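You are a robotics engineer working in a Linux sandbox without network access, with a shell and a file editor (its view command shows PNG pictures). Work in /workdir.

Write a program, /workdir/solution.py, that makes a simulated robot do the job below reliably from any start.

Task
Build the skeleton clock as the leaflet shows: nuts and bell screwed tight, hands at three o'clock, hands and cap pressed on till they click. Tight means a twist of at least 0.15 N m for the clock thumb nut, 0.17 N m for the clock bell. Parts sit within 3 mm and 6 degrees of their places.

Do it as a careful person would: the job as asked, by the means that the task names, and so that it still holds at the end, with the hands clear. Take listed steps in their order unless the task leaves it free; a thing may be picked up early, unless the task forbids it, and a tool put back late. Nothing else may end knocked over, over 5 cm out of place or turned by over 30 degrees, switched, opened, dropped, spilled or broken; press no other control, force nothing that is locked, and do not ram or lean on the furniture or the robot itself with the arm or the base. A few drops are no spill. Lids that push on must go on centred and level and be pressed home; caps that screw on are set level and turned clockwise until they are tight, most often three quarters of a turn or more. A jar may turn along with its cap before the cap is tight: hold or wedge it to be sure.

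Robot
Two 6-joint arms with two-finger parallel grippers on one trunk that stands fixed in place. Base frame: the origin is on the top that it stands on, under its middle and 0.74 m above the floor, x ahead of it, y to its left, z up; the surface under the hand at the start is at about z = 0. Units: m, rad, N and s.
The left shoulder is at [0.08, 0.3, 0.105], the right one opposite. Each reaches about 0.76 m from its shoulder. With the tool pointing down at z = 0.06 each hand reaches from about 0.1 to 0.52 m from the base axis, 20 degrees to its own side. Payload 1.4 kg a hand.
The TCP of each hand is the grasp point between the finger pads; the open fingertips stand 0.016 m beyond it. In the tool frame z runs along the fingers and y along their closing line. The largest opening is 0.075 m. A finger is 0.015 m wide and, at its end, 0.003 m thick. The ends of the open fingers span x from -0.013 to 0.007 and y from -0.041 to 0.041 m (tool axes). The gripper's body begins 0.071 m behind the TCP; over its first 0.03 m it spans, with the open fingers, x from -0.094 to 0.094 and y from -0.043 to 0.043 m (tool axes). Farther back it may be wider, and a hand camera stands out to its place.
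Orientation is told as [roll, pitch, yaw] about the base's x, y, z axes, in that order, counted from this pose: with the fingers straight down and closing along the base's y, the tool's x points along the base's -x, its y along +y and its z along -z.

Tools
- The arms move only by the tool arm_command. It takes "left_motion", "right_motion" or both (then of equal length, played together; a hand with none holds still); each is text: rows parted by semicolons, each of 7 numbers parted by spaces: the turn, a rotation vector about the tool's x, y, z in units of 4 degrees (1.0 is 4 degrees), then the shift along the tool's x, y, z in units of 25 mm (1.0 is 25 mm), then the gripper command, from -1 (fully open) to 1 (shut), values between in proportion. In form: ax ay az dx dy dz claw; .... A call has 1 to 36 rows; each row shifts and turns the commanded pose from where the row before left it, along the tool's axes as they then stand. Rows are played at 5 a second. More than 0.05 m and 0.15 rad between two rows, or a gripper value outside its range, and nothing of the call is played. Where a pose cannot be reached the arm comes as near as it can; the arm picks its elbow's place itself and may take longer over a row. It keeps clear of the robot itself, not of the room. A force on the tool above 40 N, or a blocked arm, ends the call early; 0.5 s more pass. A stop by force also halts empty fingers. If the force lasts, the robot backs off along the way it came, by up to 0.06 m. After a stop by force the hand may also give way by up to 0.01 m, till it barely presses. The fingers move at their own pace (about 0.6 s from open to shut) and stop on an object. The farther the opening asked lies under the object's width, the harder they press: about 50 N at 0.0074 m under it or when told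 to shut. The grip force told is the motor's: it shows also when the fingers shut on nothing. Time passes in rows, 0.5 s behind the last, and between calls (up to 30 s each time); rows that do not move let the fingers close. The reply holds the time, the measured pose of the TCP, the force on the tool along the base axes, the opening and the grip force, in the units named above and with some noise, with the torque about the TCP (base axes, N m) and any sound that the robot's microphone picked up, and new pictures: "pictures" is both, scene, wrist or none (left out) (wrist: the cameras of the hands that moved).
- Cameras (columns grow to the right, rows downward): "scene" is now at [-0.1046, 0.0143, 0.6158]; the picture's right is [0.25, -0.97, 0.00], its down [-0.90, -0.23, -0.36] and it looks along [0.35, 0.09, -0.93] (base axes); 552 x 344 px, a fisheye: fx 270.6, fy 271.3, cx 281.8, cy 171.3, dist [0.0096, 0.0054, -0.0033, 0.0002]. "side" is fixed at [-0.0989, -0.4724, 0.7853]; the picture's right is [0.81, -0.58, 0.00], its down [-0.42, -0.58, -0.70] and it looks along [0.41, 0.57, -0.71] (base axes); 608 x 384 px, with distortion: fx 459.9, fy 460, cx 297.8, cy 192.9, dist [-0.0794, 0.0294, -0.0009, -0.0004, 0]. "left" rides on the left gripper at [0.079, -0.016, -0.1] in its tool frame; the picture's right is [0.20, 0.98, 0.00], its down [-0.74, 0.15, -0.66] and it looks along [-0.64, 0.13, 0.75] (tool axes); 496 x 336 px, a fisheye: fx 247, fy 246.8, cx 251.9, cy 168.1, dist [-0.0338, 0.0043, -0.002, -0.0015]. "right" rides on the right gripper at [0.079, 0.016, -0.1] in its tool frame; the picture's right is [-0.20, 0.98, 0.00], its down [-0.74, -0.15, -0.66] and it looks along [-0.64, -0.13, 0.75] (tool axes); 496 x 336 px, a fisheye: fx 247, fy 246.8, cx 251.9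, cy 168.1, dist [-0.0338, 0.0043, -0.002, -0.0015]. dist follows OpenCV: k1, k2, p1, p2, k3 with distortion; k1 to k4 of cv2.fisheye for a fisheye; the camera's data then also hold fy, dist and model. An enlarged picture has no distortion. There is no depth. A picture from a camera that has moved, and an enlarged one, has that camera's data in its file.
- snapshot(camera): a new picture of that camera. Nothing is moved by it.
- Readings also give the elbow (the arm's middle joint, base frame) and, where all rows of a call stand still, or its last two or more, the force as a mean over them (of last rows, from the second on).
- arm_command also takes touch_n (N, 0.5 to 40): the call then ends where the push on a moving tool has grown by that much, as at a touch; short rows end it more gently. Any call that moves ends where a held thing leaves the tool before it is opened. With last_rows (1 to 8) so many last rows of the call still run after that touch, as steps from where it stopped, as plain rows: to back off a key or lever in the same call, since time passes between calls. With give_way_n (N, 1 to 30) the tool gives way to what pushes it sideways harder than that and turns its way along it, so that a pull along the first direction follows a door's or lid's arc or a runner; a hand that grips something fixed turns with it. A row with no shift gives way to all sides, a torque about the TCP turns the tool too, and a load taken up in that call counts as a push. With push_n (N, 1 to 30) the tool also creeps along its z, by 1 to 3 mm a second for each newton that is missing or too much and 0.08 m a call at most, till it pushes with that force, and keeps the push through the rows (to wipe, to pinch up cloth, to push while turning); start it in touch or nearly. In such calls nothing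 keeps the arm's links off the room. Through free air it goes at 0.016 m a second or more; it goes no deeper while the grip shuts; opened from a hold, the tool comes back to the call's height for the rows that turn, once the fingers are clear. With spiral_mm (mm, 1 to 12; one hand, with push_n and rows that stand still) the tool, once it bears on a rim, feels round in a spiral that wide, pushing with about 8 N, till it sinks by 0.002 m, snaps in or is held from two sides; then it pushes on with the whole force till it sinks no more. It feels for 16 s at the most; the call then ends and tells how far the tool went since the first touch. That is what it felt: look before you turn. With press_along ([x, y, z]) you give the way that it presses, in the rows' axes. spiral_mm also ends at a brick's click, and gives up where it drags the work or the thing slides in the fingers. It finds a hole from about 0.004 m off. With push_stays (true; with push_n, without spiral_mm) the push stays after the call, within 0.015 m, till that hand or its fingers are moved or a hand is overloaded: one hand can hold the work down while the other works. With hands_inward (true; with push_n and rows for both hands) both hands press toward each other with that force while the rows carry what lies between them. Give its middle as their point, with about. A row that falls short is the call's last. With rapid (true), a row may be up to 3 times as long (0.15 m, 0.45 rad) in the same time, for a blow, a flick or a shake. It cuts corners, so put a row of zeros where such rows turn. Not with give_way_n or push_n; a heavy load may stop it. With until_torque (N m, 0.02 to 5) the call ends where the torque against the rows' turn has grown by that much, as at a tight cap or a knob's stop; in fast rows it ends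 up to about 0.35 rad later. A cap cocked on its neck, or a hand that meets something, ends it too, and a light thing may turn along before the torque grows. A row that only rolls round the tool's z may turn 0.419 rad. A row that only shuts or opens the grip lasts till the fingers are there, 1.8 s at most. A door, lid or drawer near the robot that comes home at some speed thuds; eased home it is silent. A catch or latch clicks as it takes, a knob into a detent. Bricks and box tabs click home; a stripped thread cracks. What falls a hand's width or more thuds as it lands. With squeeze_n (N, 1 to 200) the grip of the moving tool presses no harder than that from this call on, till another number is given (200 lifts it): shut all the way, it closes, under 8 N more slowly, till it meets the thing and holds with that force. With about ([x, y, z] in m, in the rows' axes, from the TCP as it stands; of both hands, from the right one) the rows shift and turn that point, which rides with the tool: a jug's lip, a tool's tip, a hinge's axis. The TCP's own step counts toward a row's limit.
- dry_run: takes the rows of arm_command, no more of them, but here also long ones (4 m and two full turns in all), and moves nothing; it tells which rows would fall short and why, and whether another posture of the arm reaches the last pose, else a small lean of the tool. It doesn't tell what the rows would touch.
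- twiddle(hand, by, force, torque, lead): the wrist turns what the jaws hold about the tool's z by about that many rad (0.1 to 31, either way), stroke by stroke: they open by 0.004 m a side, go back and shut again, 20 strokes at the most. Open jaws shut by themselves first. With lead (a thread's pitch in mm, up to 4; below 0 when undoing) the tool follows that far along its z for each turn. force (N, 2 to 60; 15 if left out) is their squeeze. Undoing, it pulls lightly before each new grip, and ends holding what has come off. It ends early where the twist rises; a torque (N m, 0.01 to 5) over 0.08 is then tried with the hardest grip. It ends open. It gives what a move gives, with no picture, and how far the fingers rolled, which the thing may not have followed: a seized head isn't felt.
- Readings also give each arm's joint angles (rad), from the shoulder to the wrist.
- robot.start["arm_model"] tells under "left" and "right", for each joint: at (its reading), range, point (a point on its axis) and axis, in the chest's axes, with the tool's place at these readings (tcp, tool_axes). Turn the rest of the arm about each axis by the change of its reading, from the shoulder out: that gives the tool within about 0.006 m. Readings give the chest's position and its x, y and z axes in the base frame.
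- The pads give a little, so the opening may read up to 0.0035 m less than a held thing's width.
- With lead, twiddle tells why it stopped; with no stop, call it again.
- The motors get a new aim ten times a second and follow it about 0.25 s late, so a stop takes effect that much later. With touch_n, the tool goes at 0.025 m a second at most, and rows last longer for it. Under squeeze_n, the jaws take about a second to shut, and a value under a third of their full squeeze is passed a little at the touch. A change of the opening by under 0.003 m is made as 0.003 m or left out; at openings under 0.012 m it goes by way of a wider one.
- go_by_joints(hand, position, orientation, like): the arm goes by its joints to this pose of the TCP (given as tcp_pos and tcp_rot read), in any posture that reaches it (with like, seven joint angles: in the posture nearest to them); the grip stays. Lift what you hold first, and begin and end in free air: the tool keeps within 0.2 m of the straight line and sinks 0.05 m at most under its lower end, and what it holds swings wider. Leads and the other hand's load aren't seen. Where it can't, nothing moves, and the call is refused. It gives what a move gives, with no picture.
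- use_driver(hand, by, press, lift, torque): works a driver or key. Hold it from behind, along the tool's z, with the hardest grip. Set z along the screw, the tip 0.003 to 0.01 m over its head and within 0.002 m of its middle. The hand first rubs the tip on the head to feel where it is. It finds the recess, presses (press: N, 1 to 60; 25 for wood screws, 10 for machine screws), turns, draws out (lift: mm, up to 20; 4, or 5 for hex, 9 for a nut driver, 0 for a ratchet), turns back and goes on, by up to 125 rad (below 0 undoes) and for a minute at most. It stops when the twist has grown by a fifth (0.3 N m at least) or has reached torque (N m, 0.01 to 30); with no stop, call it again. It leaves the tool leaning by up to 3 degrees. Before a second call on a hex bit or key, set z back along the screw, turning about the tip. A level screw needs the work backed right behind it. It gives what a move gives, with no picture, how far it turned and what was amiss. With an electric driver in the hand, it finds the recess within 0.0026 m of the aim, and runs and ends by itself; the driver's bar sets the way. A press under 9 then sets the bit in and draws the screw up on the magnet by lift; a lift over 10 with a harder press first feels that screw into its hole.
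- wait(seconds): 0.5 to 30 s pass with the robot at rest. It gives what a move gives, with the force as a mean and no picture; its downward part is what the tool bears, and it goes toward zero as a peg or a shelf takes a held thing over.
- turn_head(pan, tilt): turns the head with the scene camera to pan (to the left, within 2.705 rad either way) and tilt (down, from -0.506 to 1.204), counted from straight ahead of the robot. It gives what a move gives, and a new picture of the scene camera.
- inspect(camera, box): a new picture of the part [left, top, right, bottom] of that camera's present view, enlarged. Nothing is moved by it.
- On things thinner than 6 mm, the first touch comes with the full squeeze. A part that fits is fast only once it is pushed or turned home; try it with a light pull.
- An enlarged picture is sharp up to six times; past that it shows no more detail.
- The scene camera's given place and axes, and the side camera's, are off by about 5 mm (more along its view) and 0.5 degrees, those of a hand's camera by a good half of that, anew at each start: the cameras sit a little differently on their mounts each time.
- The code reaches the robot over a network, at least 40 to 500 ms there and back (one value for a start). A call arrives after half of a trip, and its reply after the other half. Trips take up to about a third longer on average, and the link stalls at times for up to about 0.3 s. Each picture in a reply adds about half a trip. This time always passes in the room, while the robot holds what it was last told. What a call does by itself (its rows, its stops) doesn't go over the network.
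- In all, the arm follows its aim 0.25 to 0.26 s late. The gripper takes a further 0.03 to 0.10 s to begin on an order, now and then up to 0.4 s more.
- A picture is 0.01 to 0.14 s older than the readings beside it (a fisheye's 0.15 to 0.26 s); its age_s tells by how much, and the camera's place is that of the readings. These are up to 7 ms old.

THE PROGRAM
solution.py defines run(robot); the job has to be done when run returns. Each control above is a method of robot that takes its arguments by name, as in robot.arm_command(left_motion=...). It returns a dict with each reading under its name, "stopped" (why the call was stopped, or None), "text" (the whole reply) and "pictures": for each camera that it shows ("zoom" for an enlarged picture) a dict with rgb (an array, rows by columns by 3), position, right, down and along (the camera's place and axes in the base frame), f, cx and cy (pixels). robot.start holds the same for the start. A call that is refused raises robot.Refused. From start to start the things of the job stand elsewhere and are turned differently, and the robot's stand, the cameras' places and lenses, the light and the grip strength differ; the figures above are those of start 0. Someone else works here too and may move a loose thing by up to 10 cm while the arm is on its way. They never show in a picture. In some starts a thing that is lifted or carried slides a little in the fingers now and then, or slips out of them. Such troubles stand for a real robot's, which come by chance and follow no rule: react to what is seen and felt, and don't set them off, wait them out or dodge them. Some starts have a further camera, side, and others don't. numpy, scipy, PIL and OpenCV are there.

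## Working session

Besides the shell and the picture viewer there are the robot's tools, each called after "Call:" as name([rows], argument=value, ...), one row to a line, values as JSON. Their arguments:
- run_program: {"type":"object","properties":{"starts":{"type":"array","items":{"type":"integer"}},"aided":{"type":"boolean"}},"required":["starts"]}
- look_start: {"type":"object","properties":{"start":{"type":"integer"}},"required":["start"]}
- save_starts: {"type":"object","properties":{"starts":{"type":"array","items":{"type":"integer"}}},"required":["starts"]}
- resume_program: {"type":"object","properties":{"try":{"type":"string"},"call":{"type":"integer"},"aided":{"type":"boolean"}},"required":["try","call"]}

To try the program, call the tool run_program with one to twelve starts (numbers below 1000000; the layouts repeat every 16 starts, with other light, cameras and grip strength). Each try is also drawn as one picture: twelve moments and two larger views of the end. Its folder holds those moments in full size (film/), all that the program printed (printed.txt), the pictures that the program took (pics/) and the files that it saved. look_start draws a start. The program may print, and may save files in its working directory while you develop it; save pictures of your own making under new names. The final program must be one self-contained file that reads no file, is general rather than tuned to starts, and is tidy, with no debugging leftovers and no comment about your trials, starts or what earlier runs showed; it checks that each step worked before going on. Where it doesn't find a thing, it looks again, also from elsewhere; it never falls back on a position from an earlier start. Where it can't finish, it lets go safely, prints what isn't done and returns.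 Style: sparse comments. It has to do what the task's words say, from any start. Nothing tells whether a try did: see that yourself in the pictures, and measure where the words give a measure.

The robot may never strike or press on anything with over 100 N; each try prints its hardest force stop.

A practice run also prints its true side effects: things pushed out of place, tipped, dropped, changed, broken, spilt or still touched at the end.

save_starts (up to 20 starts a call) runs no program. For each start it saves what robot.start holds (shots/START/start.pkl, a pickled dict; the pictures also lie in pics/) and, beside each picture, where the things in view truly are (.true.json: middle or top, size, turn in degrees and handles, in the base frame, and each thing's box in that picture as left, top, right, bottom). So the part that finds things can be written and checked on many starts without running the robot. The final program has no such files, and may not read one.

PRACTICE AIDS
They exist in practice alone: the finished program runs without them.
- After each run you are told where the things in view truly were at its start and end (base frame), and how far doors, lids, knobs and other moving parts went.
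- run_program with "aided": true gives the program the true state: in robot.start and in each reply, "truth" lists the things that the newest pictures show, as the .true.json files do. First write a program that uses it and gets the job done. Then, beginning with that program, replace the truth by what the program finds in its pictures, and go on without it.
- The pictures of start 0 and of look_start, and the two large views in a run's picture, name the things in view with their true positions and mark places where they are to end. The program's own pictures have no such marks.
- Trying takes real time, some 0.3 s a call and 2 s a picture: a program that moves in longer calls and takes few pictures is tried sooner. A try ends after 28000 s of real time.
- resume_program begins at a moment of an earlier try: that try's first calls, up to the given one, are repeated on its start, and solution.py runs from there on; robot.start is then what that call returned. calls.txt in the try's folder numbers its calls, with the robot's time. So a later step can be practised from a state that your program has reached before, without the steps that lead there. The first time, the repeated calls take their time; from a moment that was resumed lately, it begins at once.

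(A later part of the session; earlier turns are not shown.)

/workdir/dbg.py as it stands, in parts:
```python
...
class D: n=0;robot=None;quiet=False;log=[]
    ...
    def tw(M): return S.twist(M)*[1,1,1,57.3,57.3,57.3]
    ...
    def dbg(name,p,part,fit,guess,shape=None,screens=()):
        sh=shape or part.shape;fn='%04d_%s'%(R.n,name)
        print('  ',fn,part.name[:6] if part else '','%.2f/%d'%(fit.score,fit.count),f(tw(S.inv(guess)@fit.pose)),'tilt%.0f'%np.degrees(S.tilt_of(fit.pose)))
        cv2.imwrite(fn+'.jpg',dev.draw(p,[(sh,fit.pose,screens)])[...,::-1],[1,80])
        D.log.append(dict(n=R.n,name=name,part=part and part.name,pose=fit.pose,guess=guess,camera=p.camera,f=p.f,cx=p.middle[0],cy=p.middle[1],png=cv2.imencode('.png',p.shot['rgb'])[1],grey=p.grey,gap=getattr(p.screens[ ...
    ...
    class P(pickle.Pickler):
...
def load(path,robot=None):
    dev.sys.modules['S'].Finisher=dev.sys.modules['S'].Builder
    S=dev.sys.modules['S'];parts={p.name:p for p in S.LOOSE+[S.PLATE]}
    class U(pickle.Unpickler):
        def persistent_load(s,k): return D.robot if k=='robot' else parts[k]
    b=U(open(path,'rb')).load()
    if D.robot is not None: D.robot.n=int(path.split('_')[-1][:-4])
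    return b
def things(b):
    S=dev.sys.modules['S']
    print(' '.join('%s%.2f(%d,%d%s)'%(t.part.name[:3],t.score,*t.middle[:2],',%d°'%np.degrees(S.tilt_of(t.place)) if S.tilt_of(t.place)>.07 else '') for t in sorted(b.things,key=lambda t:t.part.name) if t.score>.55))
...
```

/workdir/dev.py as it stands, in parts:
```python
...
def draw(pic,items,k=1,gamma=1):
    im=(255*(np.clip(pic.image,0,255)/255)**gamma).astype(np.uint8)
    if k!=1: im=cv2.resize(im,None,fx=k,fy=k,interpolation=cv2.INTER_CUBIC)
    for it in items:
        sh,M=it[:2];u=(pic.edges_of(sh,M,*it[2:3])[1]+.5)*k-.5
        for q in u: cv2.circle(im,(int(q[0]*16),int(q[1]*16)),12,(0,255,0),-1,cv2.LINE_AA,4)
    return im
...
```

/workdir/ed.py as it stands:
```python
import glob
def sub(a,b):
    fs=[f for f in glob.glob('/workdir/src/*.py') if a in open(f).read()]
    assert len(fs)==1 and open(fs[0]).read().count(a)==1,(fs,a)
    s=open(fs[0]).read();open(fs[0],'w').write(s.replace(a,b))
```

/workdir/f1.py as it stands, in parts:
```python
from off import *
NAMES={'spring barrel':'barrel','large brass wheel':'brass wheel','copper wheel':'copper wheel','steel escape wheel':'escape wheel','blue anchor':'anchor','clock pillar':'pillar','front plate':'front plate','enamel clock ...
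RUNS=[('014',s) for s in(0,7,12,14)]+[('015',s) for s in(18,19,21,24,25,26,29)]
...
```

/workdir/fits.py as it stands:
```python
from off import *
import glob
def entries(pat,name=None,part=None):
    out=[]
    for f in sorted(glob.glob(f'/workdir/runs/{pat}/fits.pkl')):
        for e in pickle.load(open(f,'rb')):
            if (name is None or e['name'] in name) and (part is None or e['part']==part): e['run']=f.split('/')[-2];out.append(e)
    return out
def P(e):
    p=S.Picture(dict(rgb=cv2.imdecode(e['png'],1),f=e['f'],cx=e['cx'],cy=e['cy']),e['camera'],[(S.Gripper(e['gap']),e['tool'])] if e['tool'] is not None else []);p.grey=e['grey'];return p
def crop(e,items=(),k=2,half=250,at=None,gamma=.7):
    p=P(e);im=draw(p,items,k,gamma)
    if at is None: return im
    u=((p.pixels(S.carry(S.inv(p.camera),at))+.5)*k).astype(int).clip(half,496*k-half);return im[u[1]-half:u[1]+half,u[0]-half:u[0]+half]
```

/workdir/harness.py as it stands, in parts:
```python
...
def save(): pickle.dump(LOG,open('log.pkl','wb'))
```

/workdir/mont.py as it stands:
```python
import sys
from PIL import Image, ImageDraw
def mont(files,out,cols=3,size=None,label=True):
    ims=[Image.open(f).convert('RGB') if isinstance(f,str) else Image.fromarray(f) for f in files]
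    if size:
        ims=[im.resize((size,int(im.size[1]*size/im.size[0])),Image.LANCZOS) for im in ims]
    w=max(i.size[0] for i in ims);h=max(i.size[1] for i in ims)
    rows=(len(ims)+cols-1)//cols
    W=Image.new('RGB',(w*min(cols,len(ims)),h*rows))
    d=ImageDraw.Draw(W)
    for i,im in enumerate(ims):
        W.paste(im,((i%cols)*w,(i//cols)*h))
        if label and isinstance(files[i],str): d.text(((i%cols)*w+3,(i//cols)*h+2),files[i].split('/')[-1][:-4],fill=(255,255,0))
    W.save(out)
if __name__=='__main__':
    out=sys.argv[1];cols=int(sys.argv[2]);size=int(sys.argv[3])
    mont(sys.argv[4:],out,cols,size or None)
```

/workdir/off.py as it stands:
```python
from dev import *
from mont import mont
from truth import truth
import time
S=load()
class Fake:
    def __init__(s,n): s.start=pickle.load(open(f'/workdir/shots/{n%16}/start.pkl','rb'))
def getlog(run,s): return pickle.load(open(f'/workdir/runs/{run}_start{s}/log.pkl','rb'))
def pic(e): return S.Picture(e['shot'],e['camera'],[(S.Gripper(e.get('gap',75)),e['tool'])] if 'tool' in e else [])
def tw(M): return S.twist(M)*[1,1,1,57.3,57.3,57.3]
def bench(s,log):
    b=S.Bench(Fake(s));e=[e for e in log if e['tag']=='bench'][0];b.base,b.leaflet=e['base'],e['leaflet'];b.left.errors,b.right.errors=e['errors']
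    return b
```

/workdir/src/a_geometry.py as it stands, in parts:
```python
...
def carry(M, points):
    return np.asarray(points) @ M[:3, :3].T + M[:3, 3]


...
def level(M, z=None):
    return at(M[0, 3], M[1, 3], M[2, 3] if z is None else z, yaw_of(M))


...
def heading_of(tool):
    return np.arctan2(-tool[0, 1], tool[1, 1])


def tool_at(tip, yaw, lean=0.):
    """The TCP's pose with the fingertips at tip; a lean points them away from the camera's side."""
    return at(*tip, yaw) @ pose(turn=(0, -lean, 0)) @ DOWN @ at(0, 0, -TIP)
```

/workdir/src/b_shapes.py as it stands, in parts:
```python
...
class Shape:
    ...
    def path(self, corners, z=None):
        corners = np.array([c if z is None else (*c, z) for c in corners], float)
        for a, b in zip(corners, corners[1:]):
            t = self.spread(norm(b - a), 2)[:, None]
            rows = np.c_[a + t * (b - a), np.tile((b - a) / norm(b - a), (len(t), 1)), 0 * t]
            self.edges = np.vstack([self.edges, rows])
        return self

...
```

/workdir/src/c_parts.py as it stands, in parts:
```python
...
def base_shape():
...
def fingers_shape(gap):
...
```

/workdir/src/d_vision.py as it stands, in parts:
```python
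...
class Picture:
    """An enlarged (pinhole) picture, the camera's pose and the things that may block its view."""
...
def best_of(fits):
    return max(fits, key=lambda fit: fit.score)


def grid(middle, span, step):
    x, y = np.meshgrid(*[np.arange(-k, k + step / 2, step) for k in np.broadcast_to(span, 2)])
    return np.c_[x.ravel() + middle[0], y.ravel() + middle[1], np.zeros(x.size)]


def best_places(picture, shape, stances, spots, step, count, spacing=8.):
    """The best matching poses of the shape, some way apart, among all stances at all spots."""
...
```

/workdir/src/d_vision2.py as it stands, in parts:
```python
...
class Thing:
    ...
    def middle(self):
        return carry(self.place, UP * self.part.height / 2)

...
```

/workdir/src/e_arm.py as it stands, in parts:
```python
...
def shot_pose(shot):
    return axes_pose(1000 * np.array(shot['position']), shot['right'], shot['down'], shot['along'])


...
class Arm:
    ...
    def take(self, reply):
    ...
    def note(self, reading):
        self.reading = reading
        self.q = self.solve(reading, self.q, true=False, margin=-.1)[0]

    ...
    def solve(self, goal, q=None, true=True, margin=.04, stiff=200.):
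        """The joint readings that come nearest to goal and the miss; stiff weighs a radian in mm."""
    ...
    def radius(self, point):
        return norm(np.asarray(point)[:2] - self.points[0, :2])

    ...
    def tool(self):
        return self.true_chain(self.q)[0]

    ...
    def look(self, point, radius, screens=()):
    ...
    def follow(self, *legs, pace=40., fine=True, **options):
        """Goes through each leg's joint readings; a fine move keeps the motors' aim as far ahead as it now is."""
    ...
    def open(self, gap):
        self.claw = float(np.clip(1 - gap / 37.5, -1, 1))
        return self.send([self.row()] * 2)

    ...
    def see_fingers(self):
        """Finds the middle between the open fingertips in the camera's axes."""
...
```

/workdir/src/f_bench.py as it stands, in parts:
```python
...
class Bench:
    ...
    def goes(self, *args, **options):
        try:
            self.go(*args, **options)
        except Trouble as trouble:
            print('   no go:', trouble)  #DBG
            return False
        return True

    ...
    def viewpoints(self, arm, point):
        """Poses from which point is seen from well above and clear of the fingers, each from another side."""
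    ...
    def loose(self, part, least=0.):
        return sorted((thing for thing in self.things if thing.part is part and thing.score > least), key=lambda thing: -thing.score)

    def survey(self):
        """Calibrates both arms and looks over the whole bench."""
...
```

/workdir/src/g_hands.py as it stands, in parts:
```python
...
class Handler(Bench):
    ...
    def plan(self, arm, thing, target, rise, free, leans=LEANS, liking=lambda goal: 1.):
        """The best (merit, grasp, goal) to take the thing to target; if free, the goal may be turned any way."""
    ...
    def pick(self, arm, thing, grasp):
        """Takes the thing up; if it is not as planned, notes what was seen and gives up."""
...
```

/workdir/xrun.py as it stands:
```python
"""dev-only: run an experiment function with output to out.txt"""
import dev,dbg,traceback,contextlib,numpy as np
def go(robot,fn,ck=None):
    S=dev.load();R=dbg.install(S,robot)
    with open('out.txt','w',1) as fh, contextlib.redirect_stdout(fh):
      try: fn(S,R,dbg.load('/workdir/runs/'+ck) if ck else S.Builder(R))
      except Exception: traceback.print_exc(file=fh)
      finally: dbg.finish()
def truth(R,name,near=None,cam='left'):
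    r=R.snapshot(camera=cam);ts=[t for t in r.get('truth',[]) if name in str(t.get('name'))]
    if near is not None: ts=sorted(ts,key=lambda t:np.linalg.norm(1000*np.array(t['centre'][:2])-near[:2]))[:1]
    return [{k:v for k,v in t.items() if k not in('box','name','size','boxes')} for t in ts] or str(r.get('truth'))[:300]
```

```bash
cd /workdir/runs; ls 038_start34/pics | grep -E '^(25[0-9]|26[0-9])_.*png' | tr '\n' ' '; echo; ls 038_start42/pics | grep png | tail -32 | tr '\n' ' '; ls 038_start42/*locate* | tail -8; grep TRUE 038_start{32,34,35,42}/out.txt | cut -c1-110 | head -30
```

```text
250_zoom.png 253_zoom.png 256_zoom.png 261_zoom.png 263_zoom.png 264_zoom.png 266_zoom.png 268_zoom.png 
434_zoom.png 438_zoom.png 444_zoom.png 451_zoom.png 452_zoom.png 455_zoom.png 456_zoom.png 458_zoom.png 459_zoom.png 460_zoom.png 461_zoom.png 463_zoom.png 464_zoom.png 466_zoom.png 467_zoom.png 469_zoom.png 470_zoom.png 474_zoom.png 477_zoom.png 478_zoom.png 480_zoom.png 481_zoom.png 483_zoom.png 484_zoom.png 488_zoom.png 492_zoom.png 502_zoom.png 503_zoom.png 505_zoom.png 506_zoom.png 508_zoom.png 509_zoom.png 038_start42/0361_locate.jpg
038_start42/0373_locate.jpg
038_start42/0386_locate.jpg
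038_start42/0390_locate.jpg
038_start42/0396_locate.jpg
038_start42/0425_locate.jpg
038_start42/0438_locate.jpg
038_start42/0442_locate.jpg
038_start32/out.txt:   TRUE 282 pring barrel [436 535   8] tilt 0 yaw -97.0
038_start34/out.txt:   TRUE 176 pring barrel [253 230  33] tilt 0 yaw -119.0
038_start34/out.txt:   TRUE 214  brass wheel [295 230  42] tilt 0 yaw 22.0
038_start34/out.txt:   TRUE 245 copper wheel [322 203  44] tilt 0 yaw 70.0
038_start34/out.txt:   TRUE 250 escape wheel [309 646  20] tilt 134 yaw 48.0
038_start35/out.txt:   TRUE 31 blue anchor [141 140  12] tilt 90 yaw 53.0
038_start35/out.txt:   TRUE 163 pring barrel [252 130  33] tilt 0 yaw -26.0
038_start35/out.txt:   TRUE 195  brass wheel [295 130  42] tilt 0 yaw -96.0
038_start42/out.txt:   TRUE 167 pring barrel [252 230  33] tilt 0 yaw -119.0
038_start42/out.txt:   TRUE 197  brass wheel [296 230  42] tilt 0 yaw 56.0
038_start42/out.txt:   TRUE 227 copper wheel [322 203  44] tilt 0 yaw 119.0
038_start42/out.txt:   TRUE 248 escape wheel [ 18 715  15] tilt 66 yaw -41.0
```

```bash
cd /workdir/runs; python ../mont.py ../v/a.png 4 400 038_start34/0251_locate.jpg 038_start34/pics/{253,256,261}_zoom.png 038_start42/0{361,390,438,442}_locate.jpg 038_start32/0151_locate.jpg 038_start35/0{224,234,237}_locate.jpg | tail -1;  grep -v -E '_base|miss|_seated' 038_start42/out.txt | tail -32 | head -24 | cut -c1-150
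```

```text
plan escape wheel [-72. 725.  50.] 0.95 tilt 85 merit 0.54 lean 1.00
   0361_locate escape 0.87/199 [-16.3 11.4 2.5 2.2 0.0 0.0] tilt87
Trying again: the escape wheel lies otherwise than it seemed.
plan escape wheel [-73. 741.  60.] 0.95 tilt 87 merit 0.5 lean 1.00
   0373_locate escape 0.88/204 [-15.8 -13.0 1.0 1.7 -0.1 0.0] tilt88
Trying again: the escape wheel lies otherwise than it seemed.
plan escape wheel [-75. 757.  46.] 0.95 tilt 88 merit 0.48 lean 1.00
   0386_locate escape 0.87/199 [-9.0 -1.2 0.9 1.4 -0.2 -0.0] tilt90
   0390_locate escape 0.72/206 [-0.2 0.2 0.9 0.9 -0.1 0.0] tilt91
   0396_locate escape 0.74/222 [-0.0 0.1 0.9 1.3 0.0 0.0] tilt92
   398 shut tip [-93.9 766.3 37.2] lag [1.8 -2.7 -1.6] F [-2.5 3.2 -0.0] M [-0.07 0.10 0.02] gap 0.0 
plan escape wheel [-77. 766.  44.] 0.95 tilt 92 merit 0.0 0.0
Trying again: there is no way to take the escape wheel.
plan escape wheel [-77. 766.  44.] 0.95 tilt 92 merit 0.43 lean 1.00
   0425_locate escape 0.82/170 [20.3 1.5 0.3 -0.0 -0.1 -0.0] tilt92
Trying again: the escape wheel lies otherwise than it seemed.
plan escape wheel [-78. 746.  46.] 0.95 tilt 92 merit 0.43 lean 1.00
   0438_locate escape 0.85/223 [-9.6 -30.6 0.2 0.7 -0.0 -0.0] tilt93
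   0442_locate escape 0.72/198 [-0.7 2.0 0.5 0.5 0.1 -0.0] tilt93
   448 blocked tip [-92.9 753.0 17.4] lag [0.0 -0.0 -0.0] F [-6.0 5.9 0.4] M [0.01 0.06 0.00] gap 28.9 stopped in row 3 (left hand): the force 
Trying again: something is in the way by the escape wheel.
plan escape wheel [-78. 755.  17.] 0.95 tilt 93 merit 0.0 0.0
Trying again: there is no way to take the escape wheel.
Traceback (most recent call last):
```

View /workdir/v/a.png

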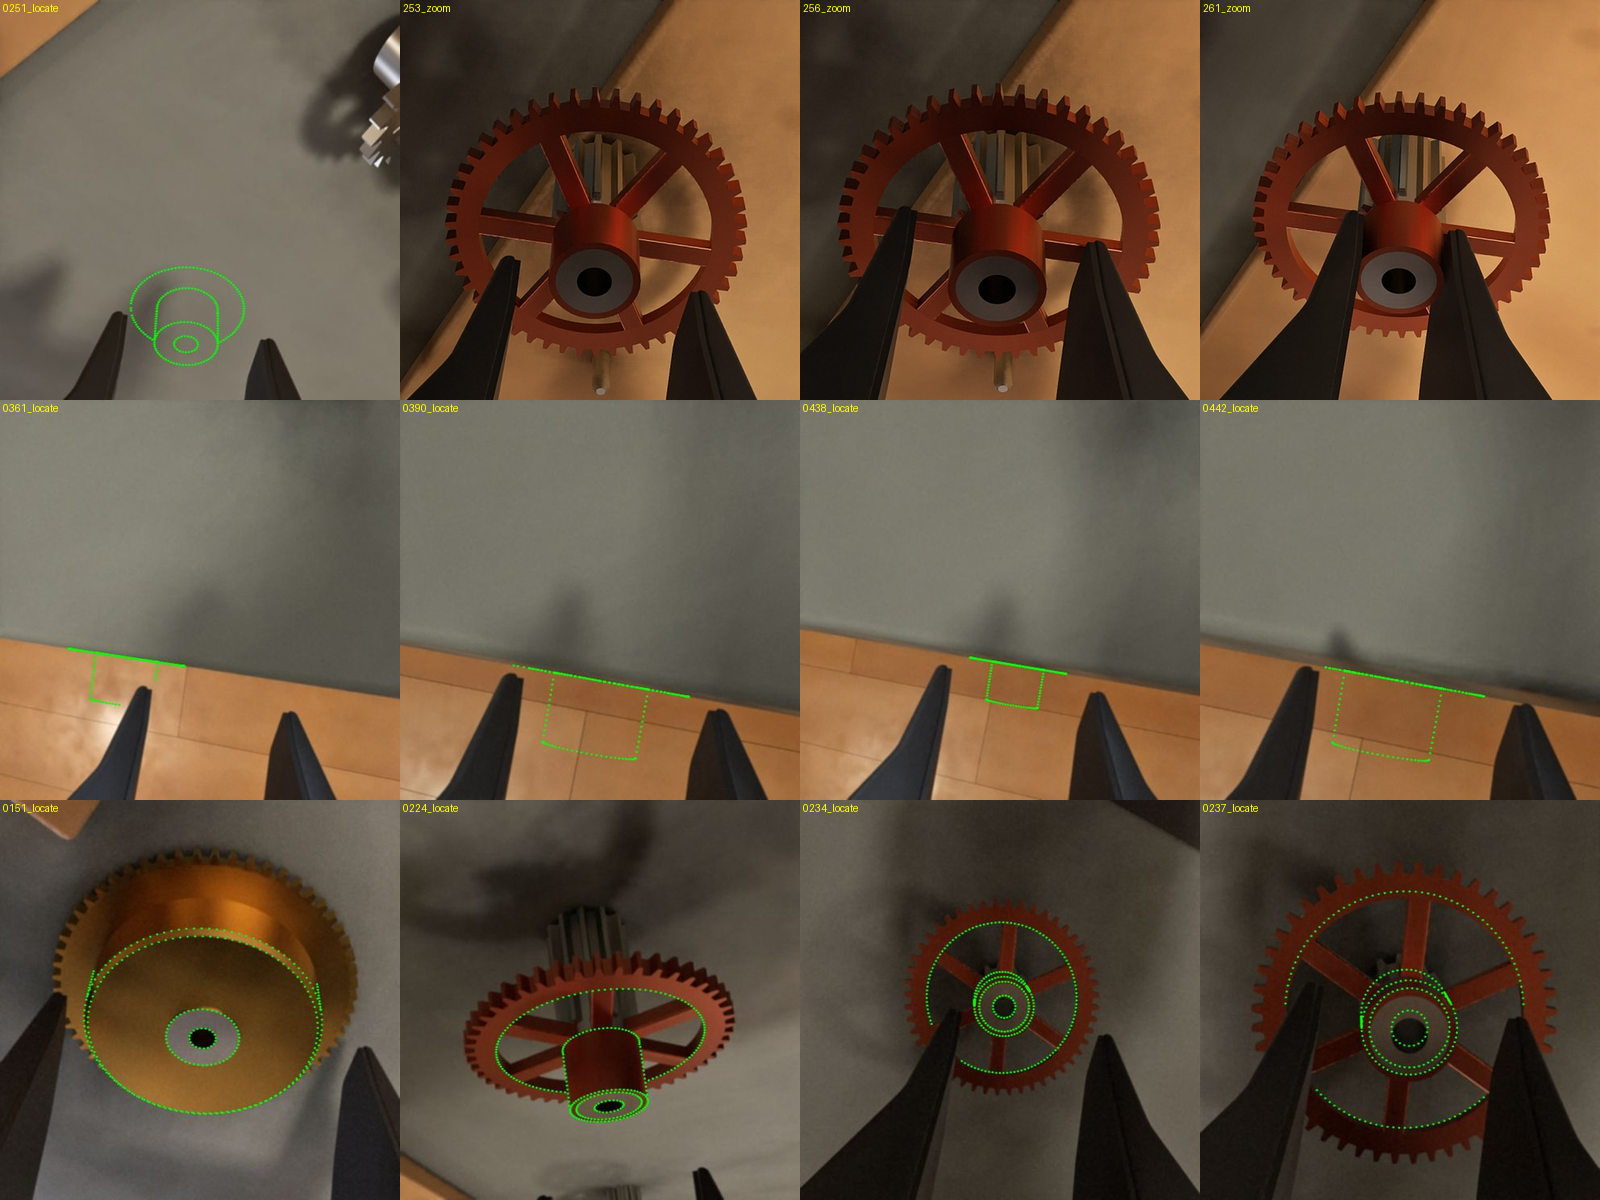

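```bash
cd /workdir
cat > c2.py <<'E'
from fits import *
import dbg
out=[]
for r in ['038_start32','038_start34','038_start35','038_start42','020_start0','020_start5']:
    b=dbg.load(glob.glob(f'runs/{r}/ck_00*')[0])
    for A in b.left,b.right: print(r,A.side[0],(A.errors[:10]*1000).round(),A.errors[10:13].round(1),(A.errors[13:]*1000).round(),round(A.spread,2))
    try: e=[e for e in entries(r,['locate'],'barrel')][1]
    except Exception: continue
    p=P(e);p.screens=[];out.append(draw(p,[(S.fingers_shape(e['gap']),e['tool']),(S.BARREL.shape,e['pose'])],2,.6)[200:,:])
cv2.imwrite('v/a.png',np.hstack(out[:2])[...,::-1])
E
python c2.py
```

```text
038_start32 l [ -3.  -4. -27.  74. -14.  40.   3.  12.  60.  -2.] [ 4.9 -5.4  2.3] [ -8. -11.  15.] 3.82
038_start32 r [ -0.  -8.  11. -26. -10.  -6.   3.  -1.  10.  -0.] [ 2.3 -3.1  2. ] [-5.  5.  5.] 0.79
038_start34 l [  0. -10.   5. -22.  17.  37.   0.   4.  17.   3.] [-0.7  1.2 -1.7] [-4. -3. -1.] 0.77
038_start34 r [  0.  -6.   1.   1. -12.  71.   1.   5.  12.  -0.] [-0.5 -2.6  2.5] [-4.  4. -4.] 1.21
038_start35 l [  0. -12.  13. -19. -36.  59.   1.   2.  17.   3.] [ 3.9  1.2 -6. ] [2. 3. 8.] 0.84
038_start35 r [ -1. -11.  -5.  15.  23. -40.   5.   4.  17.   1.] [-0.2  0.8 -5. ] [-1.  2.  0.] 0.83
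038_start42 l [ -0.  -5.   6.  15. -22. -28.  -0.   7.  25.   2.] [-2.5 -2.1  0.2] [-0.  3. -0.] 0.73
038_start42 r [ -1.  13.  -7.   6.  30. -32.  -3.  -7.  -1.   2.] [-1.2 -2.2  3.3] [-1.  5. -2.] 1.18
020_start0 l [ -0.  -7.  18.  40. -13.  -0.   1.   4.  29.   3.] [ 0.4 -0.6 -1.6] [-1.  2.  1.] 0.87
020_start0 r [ -0.  -5.  -3. -13.  -9.  -0.   3.  -2.   9.  -1.] [ 0.4 -0.1  0.1] [-3. -2. -3.] 0.77
020_start5 l [ -0.  -2.  -8. -61. -50. -36.   1.   8.  24.   7.] [-0.6 -0.   0.8] [-0. -6.  7.] 2.07
020_start5 r [ -1.  -5. -16. -14.  44.  27.  -1.   2.  24.  10.] [ 0.2  1.2 -1.3] [-5.  1. -6.] 1.69
```

View /workdir/v/a.png

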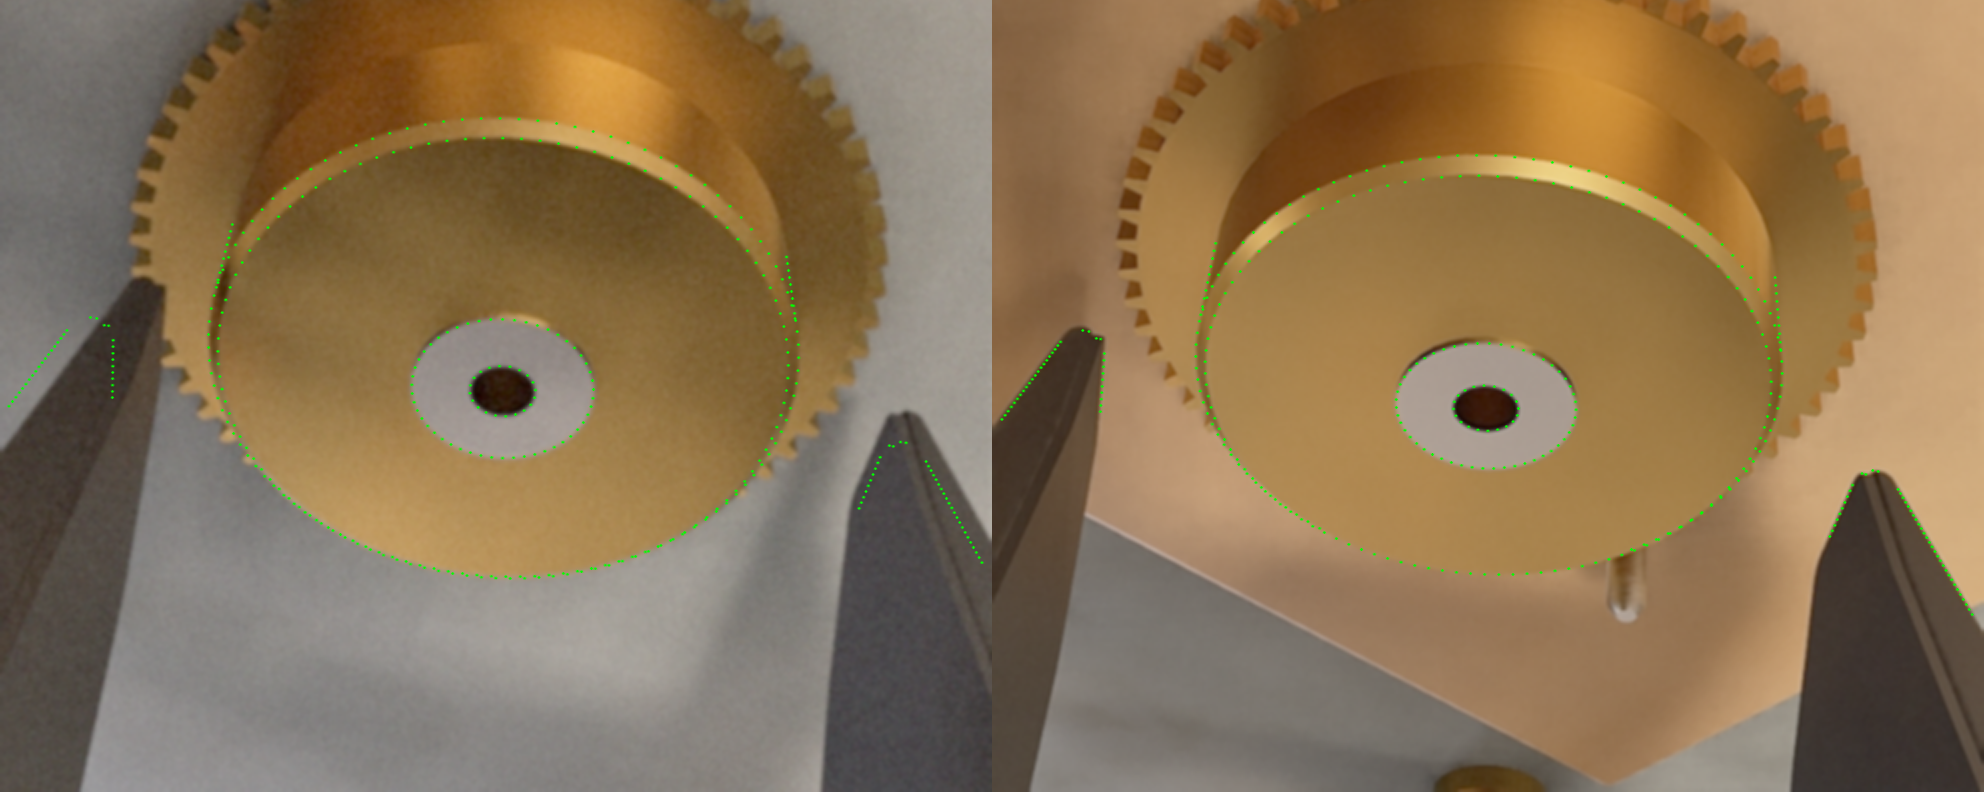

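```bash
cd /workdir; ls runs/038_start32/pics | head -50 | grep png | tr '\n' ' '; cat runs/038_start32/pics/012_zoom.json | head -c 600; cat > c3.py <<'E'
from fits import *
import dbg,json,sys
from PIL import Image
r=sys.argv[1];b=dbg.load(glob.glob(f'runs/{r}/ck_00*')[0]);A=b.left
def shot(f):
    j=json.load(open(f[:-3]+'json'));j['rgb']=np.array(Image.open(f).convert('RGB'));return j
fs=sorted(glob.glob(f'runs/{r}/pics/0*_zoom.png'))[3:13];out=[];A.errors[:]=0
for k,f in enumerate(fs):
    s=shot(f);A.q=None;A.note(S.shot_pose(s)@S.inv(A.mount))
    if k==0:
        p=S.Picture(s,A.eye)
        fits=[S.Fit(S.fingers_shape(75),np.eye(4),[p],(4,4,4,.005,.005,.005),2,start=S.at(0,y,z)) for y in(-3,0,3) for z in(-4,0,4)]
        for x in fits: print(round(x.score,2),tw(x.pose))
        out.append(draw(p,[(S.fingers_shape(75),S.best_of(fits).pose)],1,.7));print(A.fingertips,S.carry(A.mount,A.fingertips))
    else: out.append(draw(S.Picture(s,A.tool@A.eye),[(S.base_shape(),b.base)],1,.7))
mont(out,'v/a.png',4,400)
E
python c3.py 038_start32
```

```text
000_left.png 000_right.png 000_scene.png 000_side.png 001_scene.png 002_zoom.png 003_zoom.png 004_zoom.png 008_left.png 009_zoom.png 012_zoom.png 014_zoom.png 017_zoom.png 019_zoom.png 022_zoom.png 024_zoom.png 027_zoom.png 030_zoom.png 033_zoom.png 035_zoom.png 038_zoom.png 040_zoom.png 043_zoom.png 047_zoom.png 049_zoom.png {"position": [0.216, 0.1687, 0.2478], "right": [0.3971, 0.9173, -0.0277], "down": [0.6434, -0.2568, 0.7211], "along": [0.6544, -0.3042, -0.6922], "f": 353.7, "cx": 226.8, "cy": 351.8, "age_s": 0.218}0.57 [ 0.94 -4.12 -3.37 -0.16 -0.17  0.28]
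0.57 [ 1.37 -4.57 -4.73  0.1  -0.14 -0.1 ]
0.55 [ 0.26 -4.22 -0.01 -0.12  0.09  0.05]
0.47 [-0.53  0.73 -1.61 -0.01  0.01  0.14]
0.49 [-0.15  0.85 -1.65  0.16 -0.09 -0.12]
0.26 [-1.33 -0.35  4.54  0.12 -0.02 -0.07]
0.18 [-0.36  3.69 -4.66 -0.11  0.01  0.  ]
0.47 [ 0.37  1.41 -0.69  0.07  0.17 -0.01]
0.41 [ 1.38  2.   -0.11  0.27  0.   -0.3 ]
[ -3.85 -14.57 134.92] [ 1.38 -4.61 11.12]
```

View /workdir/v/a.png

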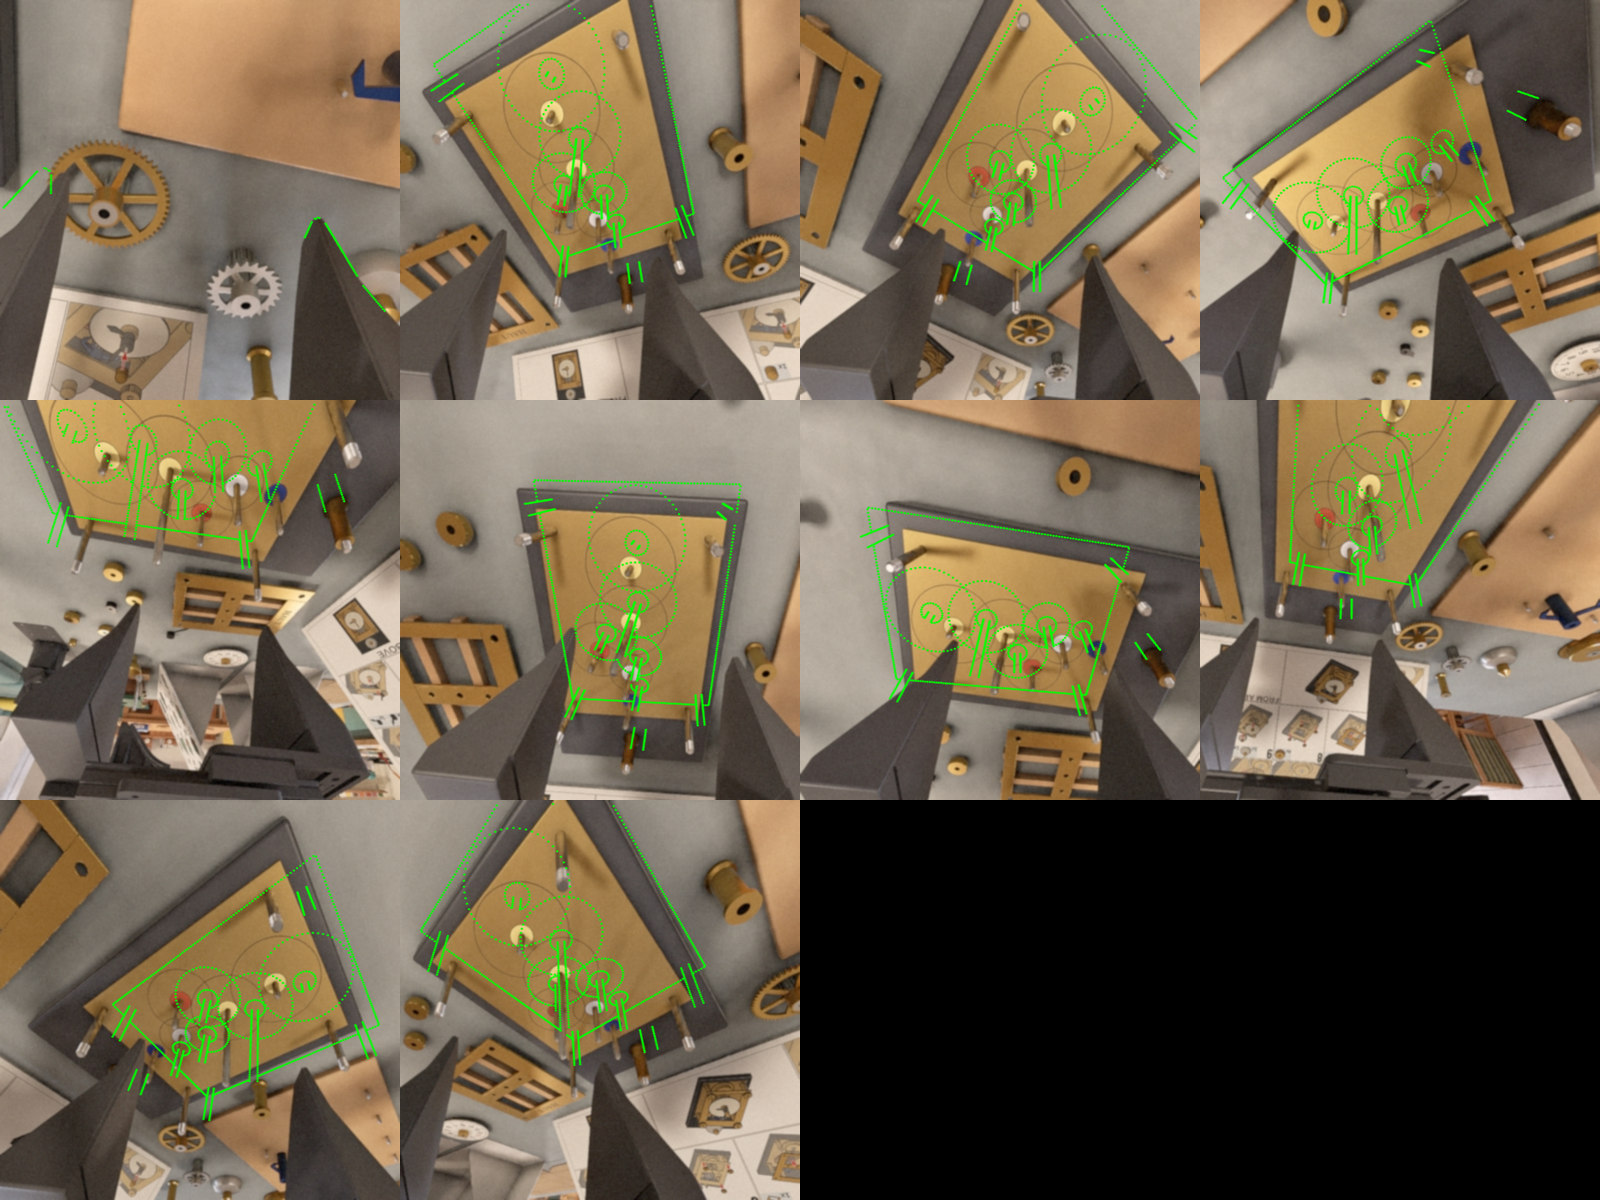

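```bash
cd /workdir; cat > c4.py <<'E'
from fits import *
import dbg,json,sys,os
from PIL import Image
def shot(f):
    j=json.load(open(f[:-3]+'json'));j['rgb']=np.array(Image.open(f).convert('RGB'));return j
out=[]
for r in sorted(glob.glob('runs/038_start*')):
  b=dbg.load(glob.glob(f'{r}/ck_00*')[0])
  for A in b.left,b.right:
    f=[f for f in sorted(glob.glob(f'{r}/pics/*_{A.side}.png')) if '000_' not in f][0];n=int(os.path.basename(f)[:3])
    s=shot(f'{r}/pics/{n+1:03d}_zoom.png');p=S.Picture(s,A.mount);sh=S.fingers_shape(75);t=time.time()
    pl=S.best_places(p,sh,[S.at(0,0,z) for z in range(-8,9,2)],S.grid((0,0),9,.75),.75,6,2)
    fits=[S.Fit(sh,M,[p],(4,4,4,.005,.005,.005),1) for _,M in pl];x=S.best_of(fits)
    print(r[-2:],A.side[0],[round(float(x.score),2) for x in fits],x.count,tw(x.pose),S.carry(A.mount,A.fingertips)-(0,0,16),round(time.time()-t,2))
    out.append(draw(p,[(sh,x.pose)],1,.7))
mont(out,'v/a.png',4,400)
E
python c4.py
```

```text
32 l [0.92, 0.6, 0.51, 0.58, 0.58, 0.6] 125 [-4.26 -0.42  4.55  0.06  0.02  0.08] [ 1.38 -4.61 -4.88] 0.07
32 r [0.97, 0.97, 0.5, 0.52, 0.41, 0.45] 119 [ 0.38 -3.09 -3.07  0.23 -0.    0.07] [ 0.47 -3.13 -3.22] 0.07
34 l [0.97, 0.97, 0.52, 0.48, 0.56, 0.59] 126 [ 0.67  1.    2.26 -0.17  0.01  0.08] [0.67 1.05 2.26] 0.07
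34 r [0.98, 0.56, 0.75, 0.51, 0.56, 0.6] 117 [ 0.22  0.32 -3.31 -0.1  -0.1   0.01] [ 0.2   0.35 -3.32] 0.06
35 l [0.97, 0.68, 0.6, 0.53, 0.57, 0.62] 117 [-4.28 -3.89  5.13  0.3  -0.28 -0.19] [-4.35 -3.97  5.11] 0.07
35 r [0.98, 0.57, 0.51, 0.57, 0.98, 0.55] 125 [-2.23 -0.66  4.37  0.09 -0.13  0.05] [-2.27 -0.69  4.36] 0.06
42 l [0.98, 0.97, 0.54, 0.55, 0.45, 0.68] 122 [-0.72  2.51 -1.7   0.06 -0.27 -0.19] [-0.89  2.52 -1.56] 0.06
42 r [0.97, 0.56, 0.75, 0.56, 0.63, 0.63] 117 [ 0.6   0.81 -4.13 -0.06 -0.34  0.14] [ 0.42  0.8  -3.97] 0.07
```

```bash
cd /workdir; python - <<'E'
from ed import sub
sub('''        picture = self.look(carry(self.tool, (6, 0, 5)), 50)
        picture.camera, picture.screens = self.eye, []
        fits = [Fit(fingers_shape(self.gap), np.eye(4), [picture], (4, 4, 4, .005, .005, .005), 2, start=at(0, y, z))
                for y in (-3, 0, 3) for z in (-4, 0, 4)]
        best = max(fits, key=lambda fit: fit.score)
        self.fingertips = carry(inv(self.eye) @ best.pose, (0, 0, TIP))
        return best.score
''','''        picture, shape = self.look(carry(self.tool, (6, 0, 5)), 56), fingers_shape(self.gap)
        picture.camera, picture.screens = self.mount, []
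        starts = best_places(picture, shape, [at(0, 0, z) for z in range(-10, 11, 2)], grid((0, 0), 10, .75), .75, 6, 2)
        fit = best_of(Fit(shape, M, [picture], (4, 4, 4, .005, .005, .005), 1) for _, M in starts)
        if fit.score > self.fingertips[0]:
            self.fingertips = fit.score, carry(inv(self.mount) @ fit.pose, (0, 0, TIP))
''')
sub("carry(self.eye, self.fingertips)","carry(self.eye, self.fingertips[1])")
sub("self.claw, self.grey, self.clicked = -1., None, False","self.claw, self.grey, self.clicked, self.fingertips = -1., None, False, (-1., None)")
sub('''        if arm.see_fingers() < .4:
            print(f'The {arm.side} fingertips are hard to see.')
''','''        arm.see_fingers()
''')
sub('''            picture = arm.look(carry(place, (10, 0, 0)), 135)
''','''            if arm.fingertips[0] < .87:
                arm.see_fingers()
            picture = arm.look(carry(place, (10, 0, 0)), 135)
''')
sub("((75, 75, None), (130, 130, None),","((75, 75, None), (75, 130, None), (130, 75, None), (130, 130, None),")
E
cat > solution.py <<'E'
import sys; sys.path.insert(0,'/workdir')
import xrun,dbg,numpy as np,pickle,cv2
from itertools import islice
def main(S,R,b):
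    n0=b.notice
    b.notice=lambda tiles,parts,tipped=False,span=90: None if tipped else n0(tiles,parts,tipped,span)
    b.survey();del b.notice;dbg.things(b);dbg.save(b,'00')
    rng=np.random.default_rng(int(abs(b.base[0,3])*1000)%1000);log=[];drops=[]
    for part in S.LOOSE:
      for thing in b.loose(part,.66)[:min(part.count,2)]:
        try:
            arm=b.left if thing.middle[1]>-40 else b.right
            if thing.middle[1]>600 or arm.radius(thing.middle)<170: continue
            merit,grasp,goal=b.plan(arm,thing,S.level(thing.place),15,True)
            if merit<=0: print('no plan',part.name);continue
            b.pick(arm,thing,grasp)
            tip=S.carry(arm.tool,(0,0,16))+(0,0,rng.uniform(20,70))
            G=S.tool_at(tip,S.heading_of(arm.tool),rng.uniform(.3,.8))
            arm.follow([arm.solve(G,arm.q,stiff=30.)[0]],fine=False)
            arm.open(75);arm.take(R.wait(seconds=2));b.holder=b.hold=None;drops.append((part,tip*(1,1,0)+(0,0,15),arm))
            print('dropped',part.name,tip.round())
        except S.Trouble as t: print('Trying again:',t);arm.open(75);b.holder=None
    dbg.save(b,'dropped')
    for part,spot,arm in drops:
        b.use(arm)
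        for k,goal in enumerate(islice(b.viewpoints(arm,spot),3)):
            if not b.goes(arm,goal): continue
            for what in 'wide','near':
                if what=='near':
                    ts=[t for t in truth if part.name.split()[0] in t['name'].replace('clock face','dial')]
                    if not ts: continue
                    c=min((1000*np.array(t['centre']) for t in ts),key=lambda c:np.linalg.norm(c-spot))
                    p=arm.look(c,max(part.radius,part.height/2)+22)
                else:
                    truth=R.snapshot(camera=arm.side).get('truth',[]);p=arm.look(spot,130)
                log.append(dict(name=what,part=part.name,spot=spot,camera=p.camera,f=p.f,cx=p.middle[0],cy=p.middle[1],png=cv2.imencode('.png',p.shot['rgb'])[1],grey=p.grey,gap=arm.gap,tool=arm.tool,truth=truth,n=R.n))
    dbg.D.log=log
def run(robot): xrun.go(robot,main)
E
```

```text
(no output)
```

Call:
run_program(starts=[33,36,38,43], aided=true)

```text
start 33: the program ran to its end; ended at 595 s after 387 calls; force stops 0; side effects: none; picture: runs/039_start33/film.png
truly, at the start (base frame, m): spring barrel middle [0.391, 0.449, 0.018], turned -68.0 degrees; large brass wheel middle [0.473, 0.346, 0.017], turned 117.0 degrees; copper wheel middle [0.5, 0.552, 0.019], turned 25.0 degrees; steel escape wheel middle [0.056, 0.441, 0.021], turned -34.0 degrees; blue anchor middle [0.274, 0.414, 0.031], turned -64.0 degrees; clock pillar middle [0.417, 0.523, 0.032], turned -146.0 degrees; clock pillar middle [0.462, 0.42, 0.022], turned -85.0 degrees; clock pillar middle [0.133, 0.589, 0.022], turned -105.0 degrees; clock pillar middle [0.357, 0.346, 0.032], turned -78.0 degrees; front plate middle [0.405, -0.009, 0.014], turned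 -80.0 degrees; enamel clock face middle [0.43, -0.199, 0.015], turned -102.0 degrees; clock thumb nut middle [0.159, 0.108, 0.007], turned 180.0 degrees; clock thumb nut middle [0.146, 0.01, 0.007], turned -115.0 degrees; clock thumb nut middle [0.154, -0.037, 0.007], turned 11.0 degrees; clock thumb nut middle [0.24, -0.042, 0.007], turned -111.0 degrees; short hour hand middle [0.236, -0.18, 0.005], turned -76.0 degrees
truly, at the end (base frame, m):

start 36: the program ran to its end; ended at 576 s after 389 calls; force stops 0; side effects: none; picture: runs/039_start36/film.png
truly, at the start (base frame, m): spring barrel middle [0.466, 0.549, 0.008], turned -134.0 degrees; large brass wheel middle [0.071, 0.131, 0.017], turned -91.0 degrees; copper wheel middle [0.245, 0.428, 0.029], turned -79.0 degrees; steel escape wheel middle [0.244, 0.344, 0.031], turned -173.0 degrees; blue anchor middle [0.488, 0.402, 0.021], turned -163.0 degrees; clock pillar middle [0.374, 0.415, 0.032], turned -134.0 degrees; clock pillar middle [0.124, 0.416, 0.022], turned 125.0 degrees; clock pillar middle [0.227, 0.284, 0.032], turned -46.0 degrees; clock pillar middle [0.195, 0.538, 0.022], turned -9.0 degrees; front plate middle [0.402, -0.056, 0.014], turned -85.0 degrees; enamel clock face middle [0.418, -0.23, 0.015], turned -75.0 degrees; clock thumb nut middle [0.261, 0.011, 0.007], turned -77.0 degrees; clock thumb nut middle [0.197, -0.074, 0.007], turned 118.0 degrees; clock thumb nut middle [0.222, -0.126, 0.007], turned 64.0 degrees; clock thumb nut middle [0.047, -0.126, 0.007], turned -112.0 degrees; short hour hand middle [0.301, -0.228, 0.005], turned -87.0 degrees
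truly, at the end (base frame, m):

start 38: the program ran to its end; ended at 760 s after 498 calls; force stops 0; side effects: none; picture: runs/039_start38/film.png
truly, at the start (base frame, m): spring barrel middle [0.367, 0.535, 0.008], turned 173.0 degrees; large brass wheel middle [0.467, 0.405, 0.017], turned 83.0 degrees; copper wheel middle [0.453, 0.318, 0.019], turned -136.0 degrees; steel escape wheel middle [0.258, 0.518, 0.021], turned -83.0 degrees; blue anchor middle [0.112, 0.467, 0.021], turned -16.0 degrees; clock pillar middle [0.037, 0.467, 0.022], turned -33.0 degrees; clock pillar middle [0.145, 0.201, 0.022], turned 55.0 degrees; clock pillar middle [0.35, 0.312, 0.032], turned 131.0 degrees; clock pillar middle [0.272, 0.251, 0.032], turned -31.0 degrees; front plate middle [0.381, -0.047, 0.014], turned -87.0 degrees; enamel clock face middle [0.414, -0.248, 0.015], turned -84.0 degrees; clock thumb nut middle [0.115, 0.032, 0.007], turned 43.0 degrees; clock thumb nut middle [0.164, 0.056, 0.007], turned -147.0 degrees; clock thumb nut middle [0.188, -0.011, 0.007], turned -99.0 degrees; clock thumb nut middle [0.059, -0.071, 0.007], turned 68.0 degrees; short hour hand middle [0.173, -0.119, 0.005], turned -156.0 degrees
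truly, at the end (base frame, m): spring barrel middle [0.37, 0.535, 0.008], turned 174.0 degrees; large brass wheel middle [0.472, 0.389, 0.017], turned 88.0 degrees; copper wheel middle [0.459, 0.319, 0.019], turned -136.0 degrees; steel escape wheel middle [0.198, 0.487, 0.021], turned -94.0 degrees; blue anchor middle [0.112, 0.467, 0.021], turned -16.0 degrees; clock pillar middle [0.037, 0.467, 0.022], turned -33.0 degrees; clock pillar middle [0.145, 0.201, 0.022], turned 55.0 degrees; clock pillar middle [0.355, 0.312, 0.032], turned 132.0 degrees; clock pillar middle [0.272, 0.251, 0.032], turned -31.0 degrees; front plate middle [0.381, -0.047, 0.014], turned -87.0 degrees; enamel clock face middle [0.45, -0.244, 0.014], turned -90.0 degrees; clock thumb nut middle [0.131, 0.036, 0.012], turned 110.0 degrees; clock thumb nut middle [0.164, 0.056, 0.007], turned -147.0 degrees; clock thumb nut middle [0.188, -0.011, 0.007], turned -99.0 degrees; clock thumb nut middle [0.094, -0.093, 0.007], turned 41.0 degrees; short hour hand middle [0.16, -0.094, 0.005], turned -164.0 degrees

start 43: the program ran to its end; ended at 731 s after 446 calls; force stops 0; side effects: none; picture: runs/039_start43/film.png
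truly, at the start (base frame, m): spring barrel middle [0.317, 0.488, 0.018], turned -24.0 degrees; large brass wheel middle [0.4, 0.331, 0.027], turned -140.0 degrees; copper wheel middle [0.271, 0.318, 0.029], turned 60.0 degrees; steel escape wheel middle [0.128, 0.406, 0.021], turned -139.0 degrees; blue anchor middle [0.464, 0.244, 0.021], turned 10.0 degrees; clock pillar middle [0.385, 0.414, 0.032], turned 53.0 degrees; clock pillar middle [0.578, 0.463, 0.022], turned -95.0 degrees; clock pillar middle [0.072, 0.458, 0.022], turned -138.0 degrees; clock pillar middle [0.16, 0.193, 0.022], turned 137.0 degrees; front plate middle [0.388, -0.048, 0.014], turned -83.0 degrees; enamel clock face middle [0.417, -0.252, 0.015], turned -74.0 degrees; clock thumb nut middle [0.114, 0.088, 0.007], turned -58.0 degrees; clock thumb nut middle [0.102, 0.033, 0.007], turned 155.0 degrees; clock thumb nut middle [0.162, -0.096, 0.007], turned -98.0 degrees; clock thumb nut middle [0.22, -0.099, 0.007], turned 72.0 degrees; short hour hand middle [0.261, -0.202, 0.005], turned 45.0 degrees
truly, at the end (base frame, m): spring barrel middle [0.321, 0.491, 0.018], turned -26.0 degrees; large brass wheel middle [0.394, 0.328, 0.027], turned -137.0 degrees; copper wheel middle [0.262, 0.33, 0.027], turned 69.0 degrees; blue anchor middle [0.464, 0.244, 0.021], turned 10.0 degrees; clock pillar middle [0.424, 0.443, 0.014], turned -70.0 degrees; clock pillar middle [0.578, 0.463, 0.022], turned -95.0 degrees; clock pillar middle [0.072, 0.458, 0.022], turned -138.0 degrees; clock pillar middle [0.16, 0.193, 0.022], turned 137.0 degrees; front plate middle [0.388, -0.048, 0.014], turned -83.0 degrees; enamel clock face middle [0.411, -0.242, 0.016], turned -74.0 degrees; clock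 thumb nut middle [0.114, 0.088, 0.007], turned -58.0 degrees; clock thumb nut middle [0.102, 0.033, 0.007], turned 155.0 degrees; clock thumb nut middle [0.162, -0.092, 0.007], turned -98.0 degrees; clock thumb nut middle [0.186, -0.057, 0.007], turned -2.0 degrees; short hour hand middle [0.274, -0.295, 0.005], turned 46.0 degrees; long minute hand middle [0.426, -0.137, 0.005], turned 44.0 degrees
```

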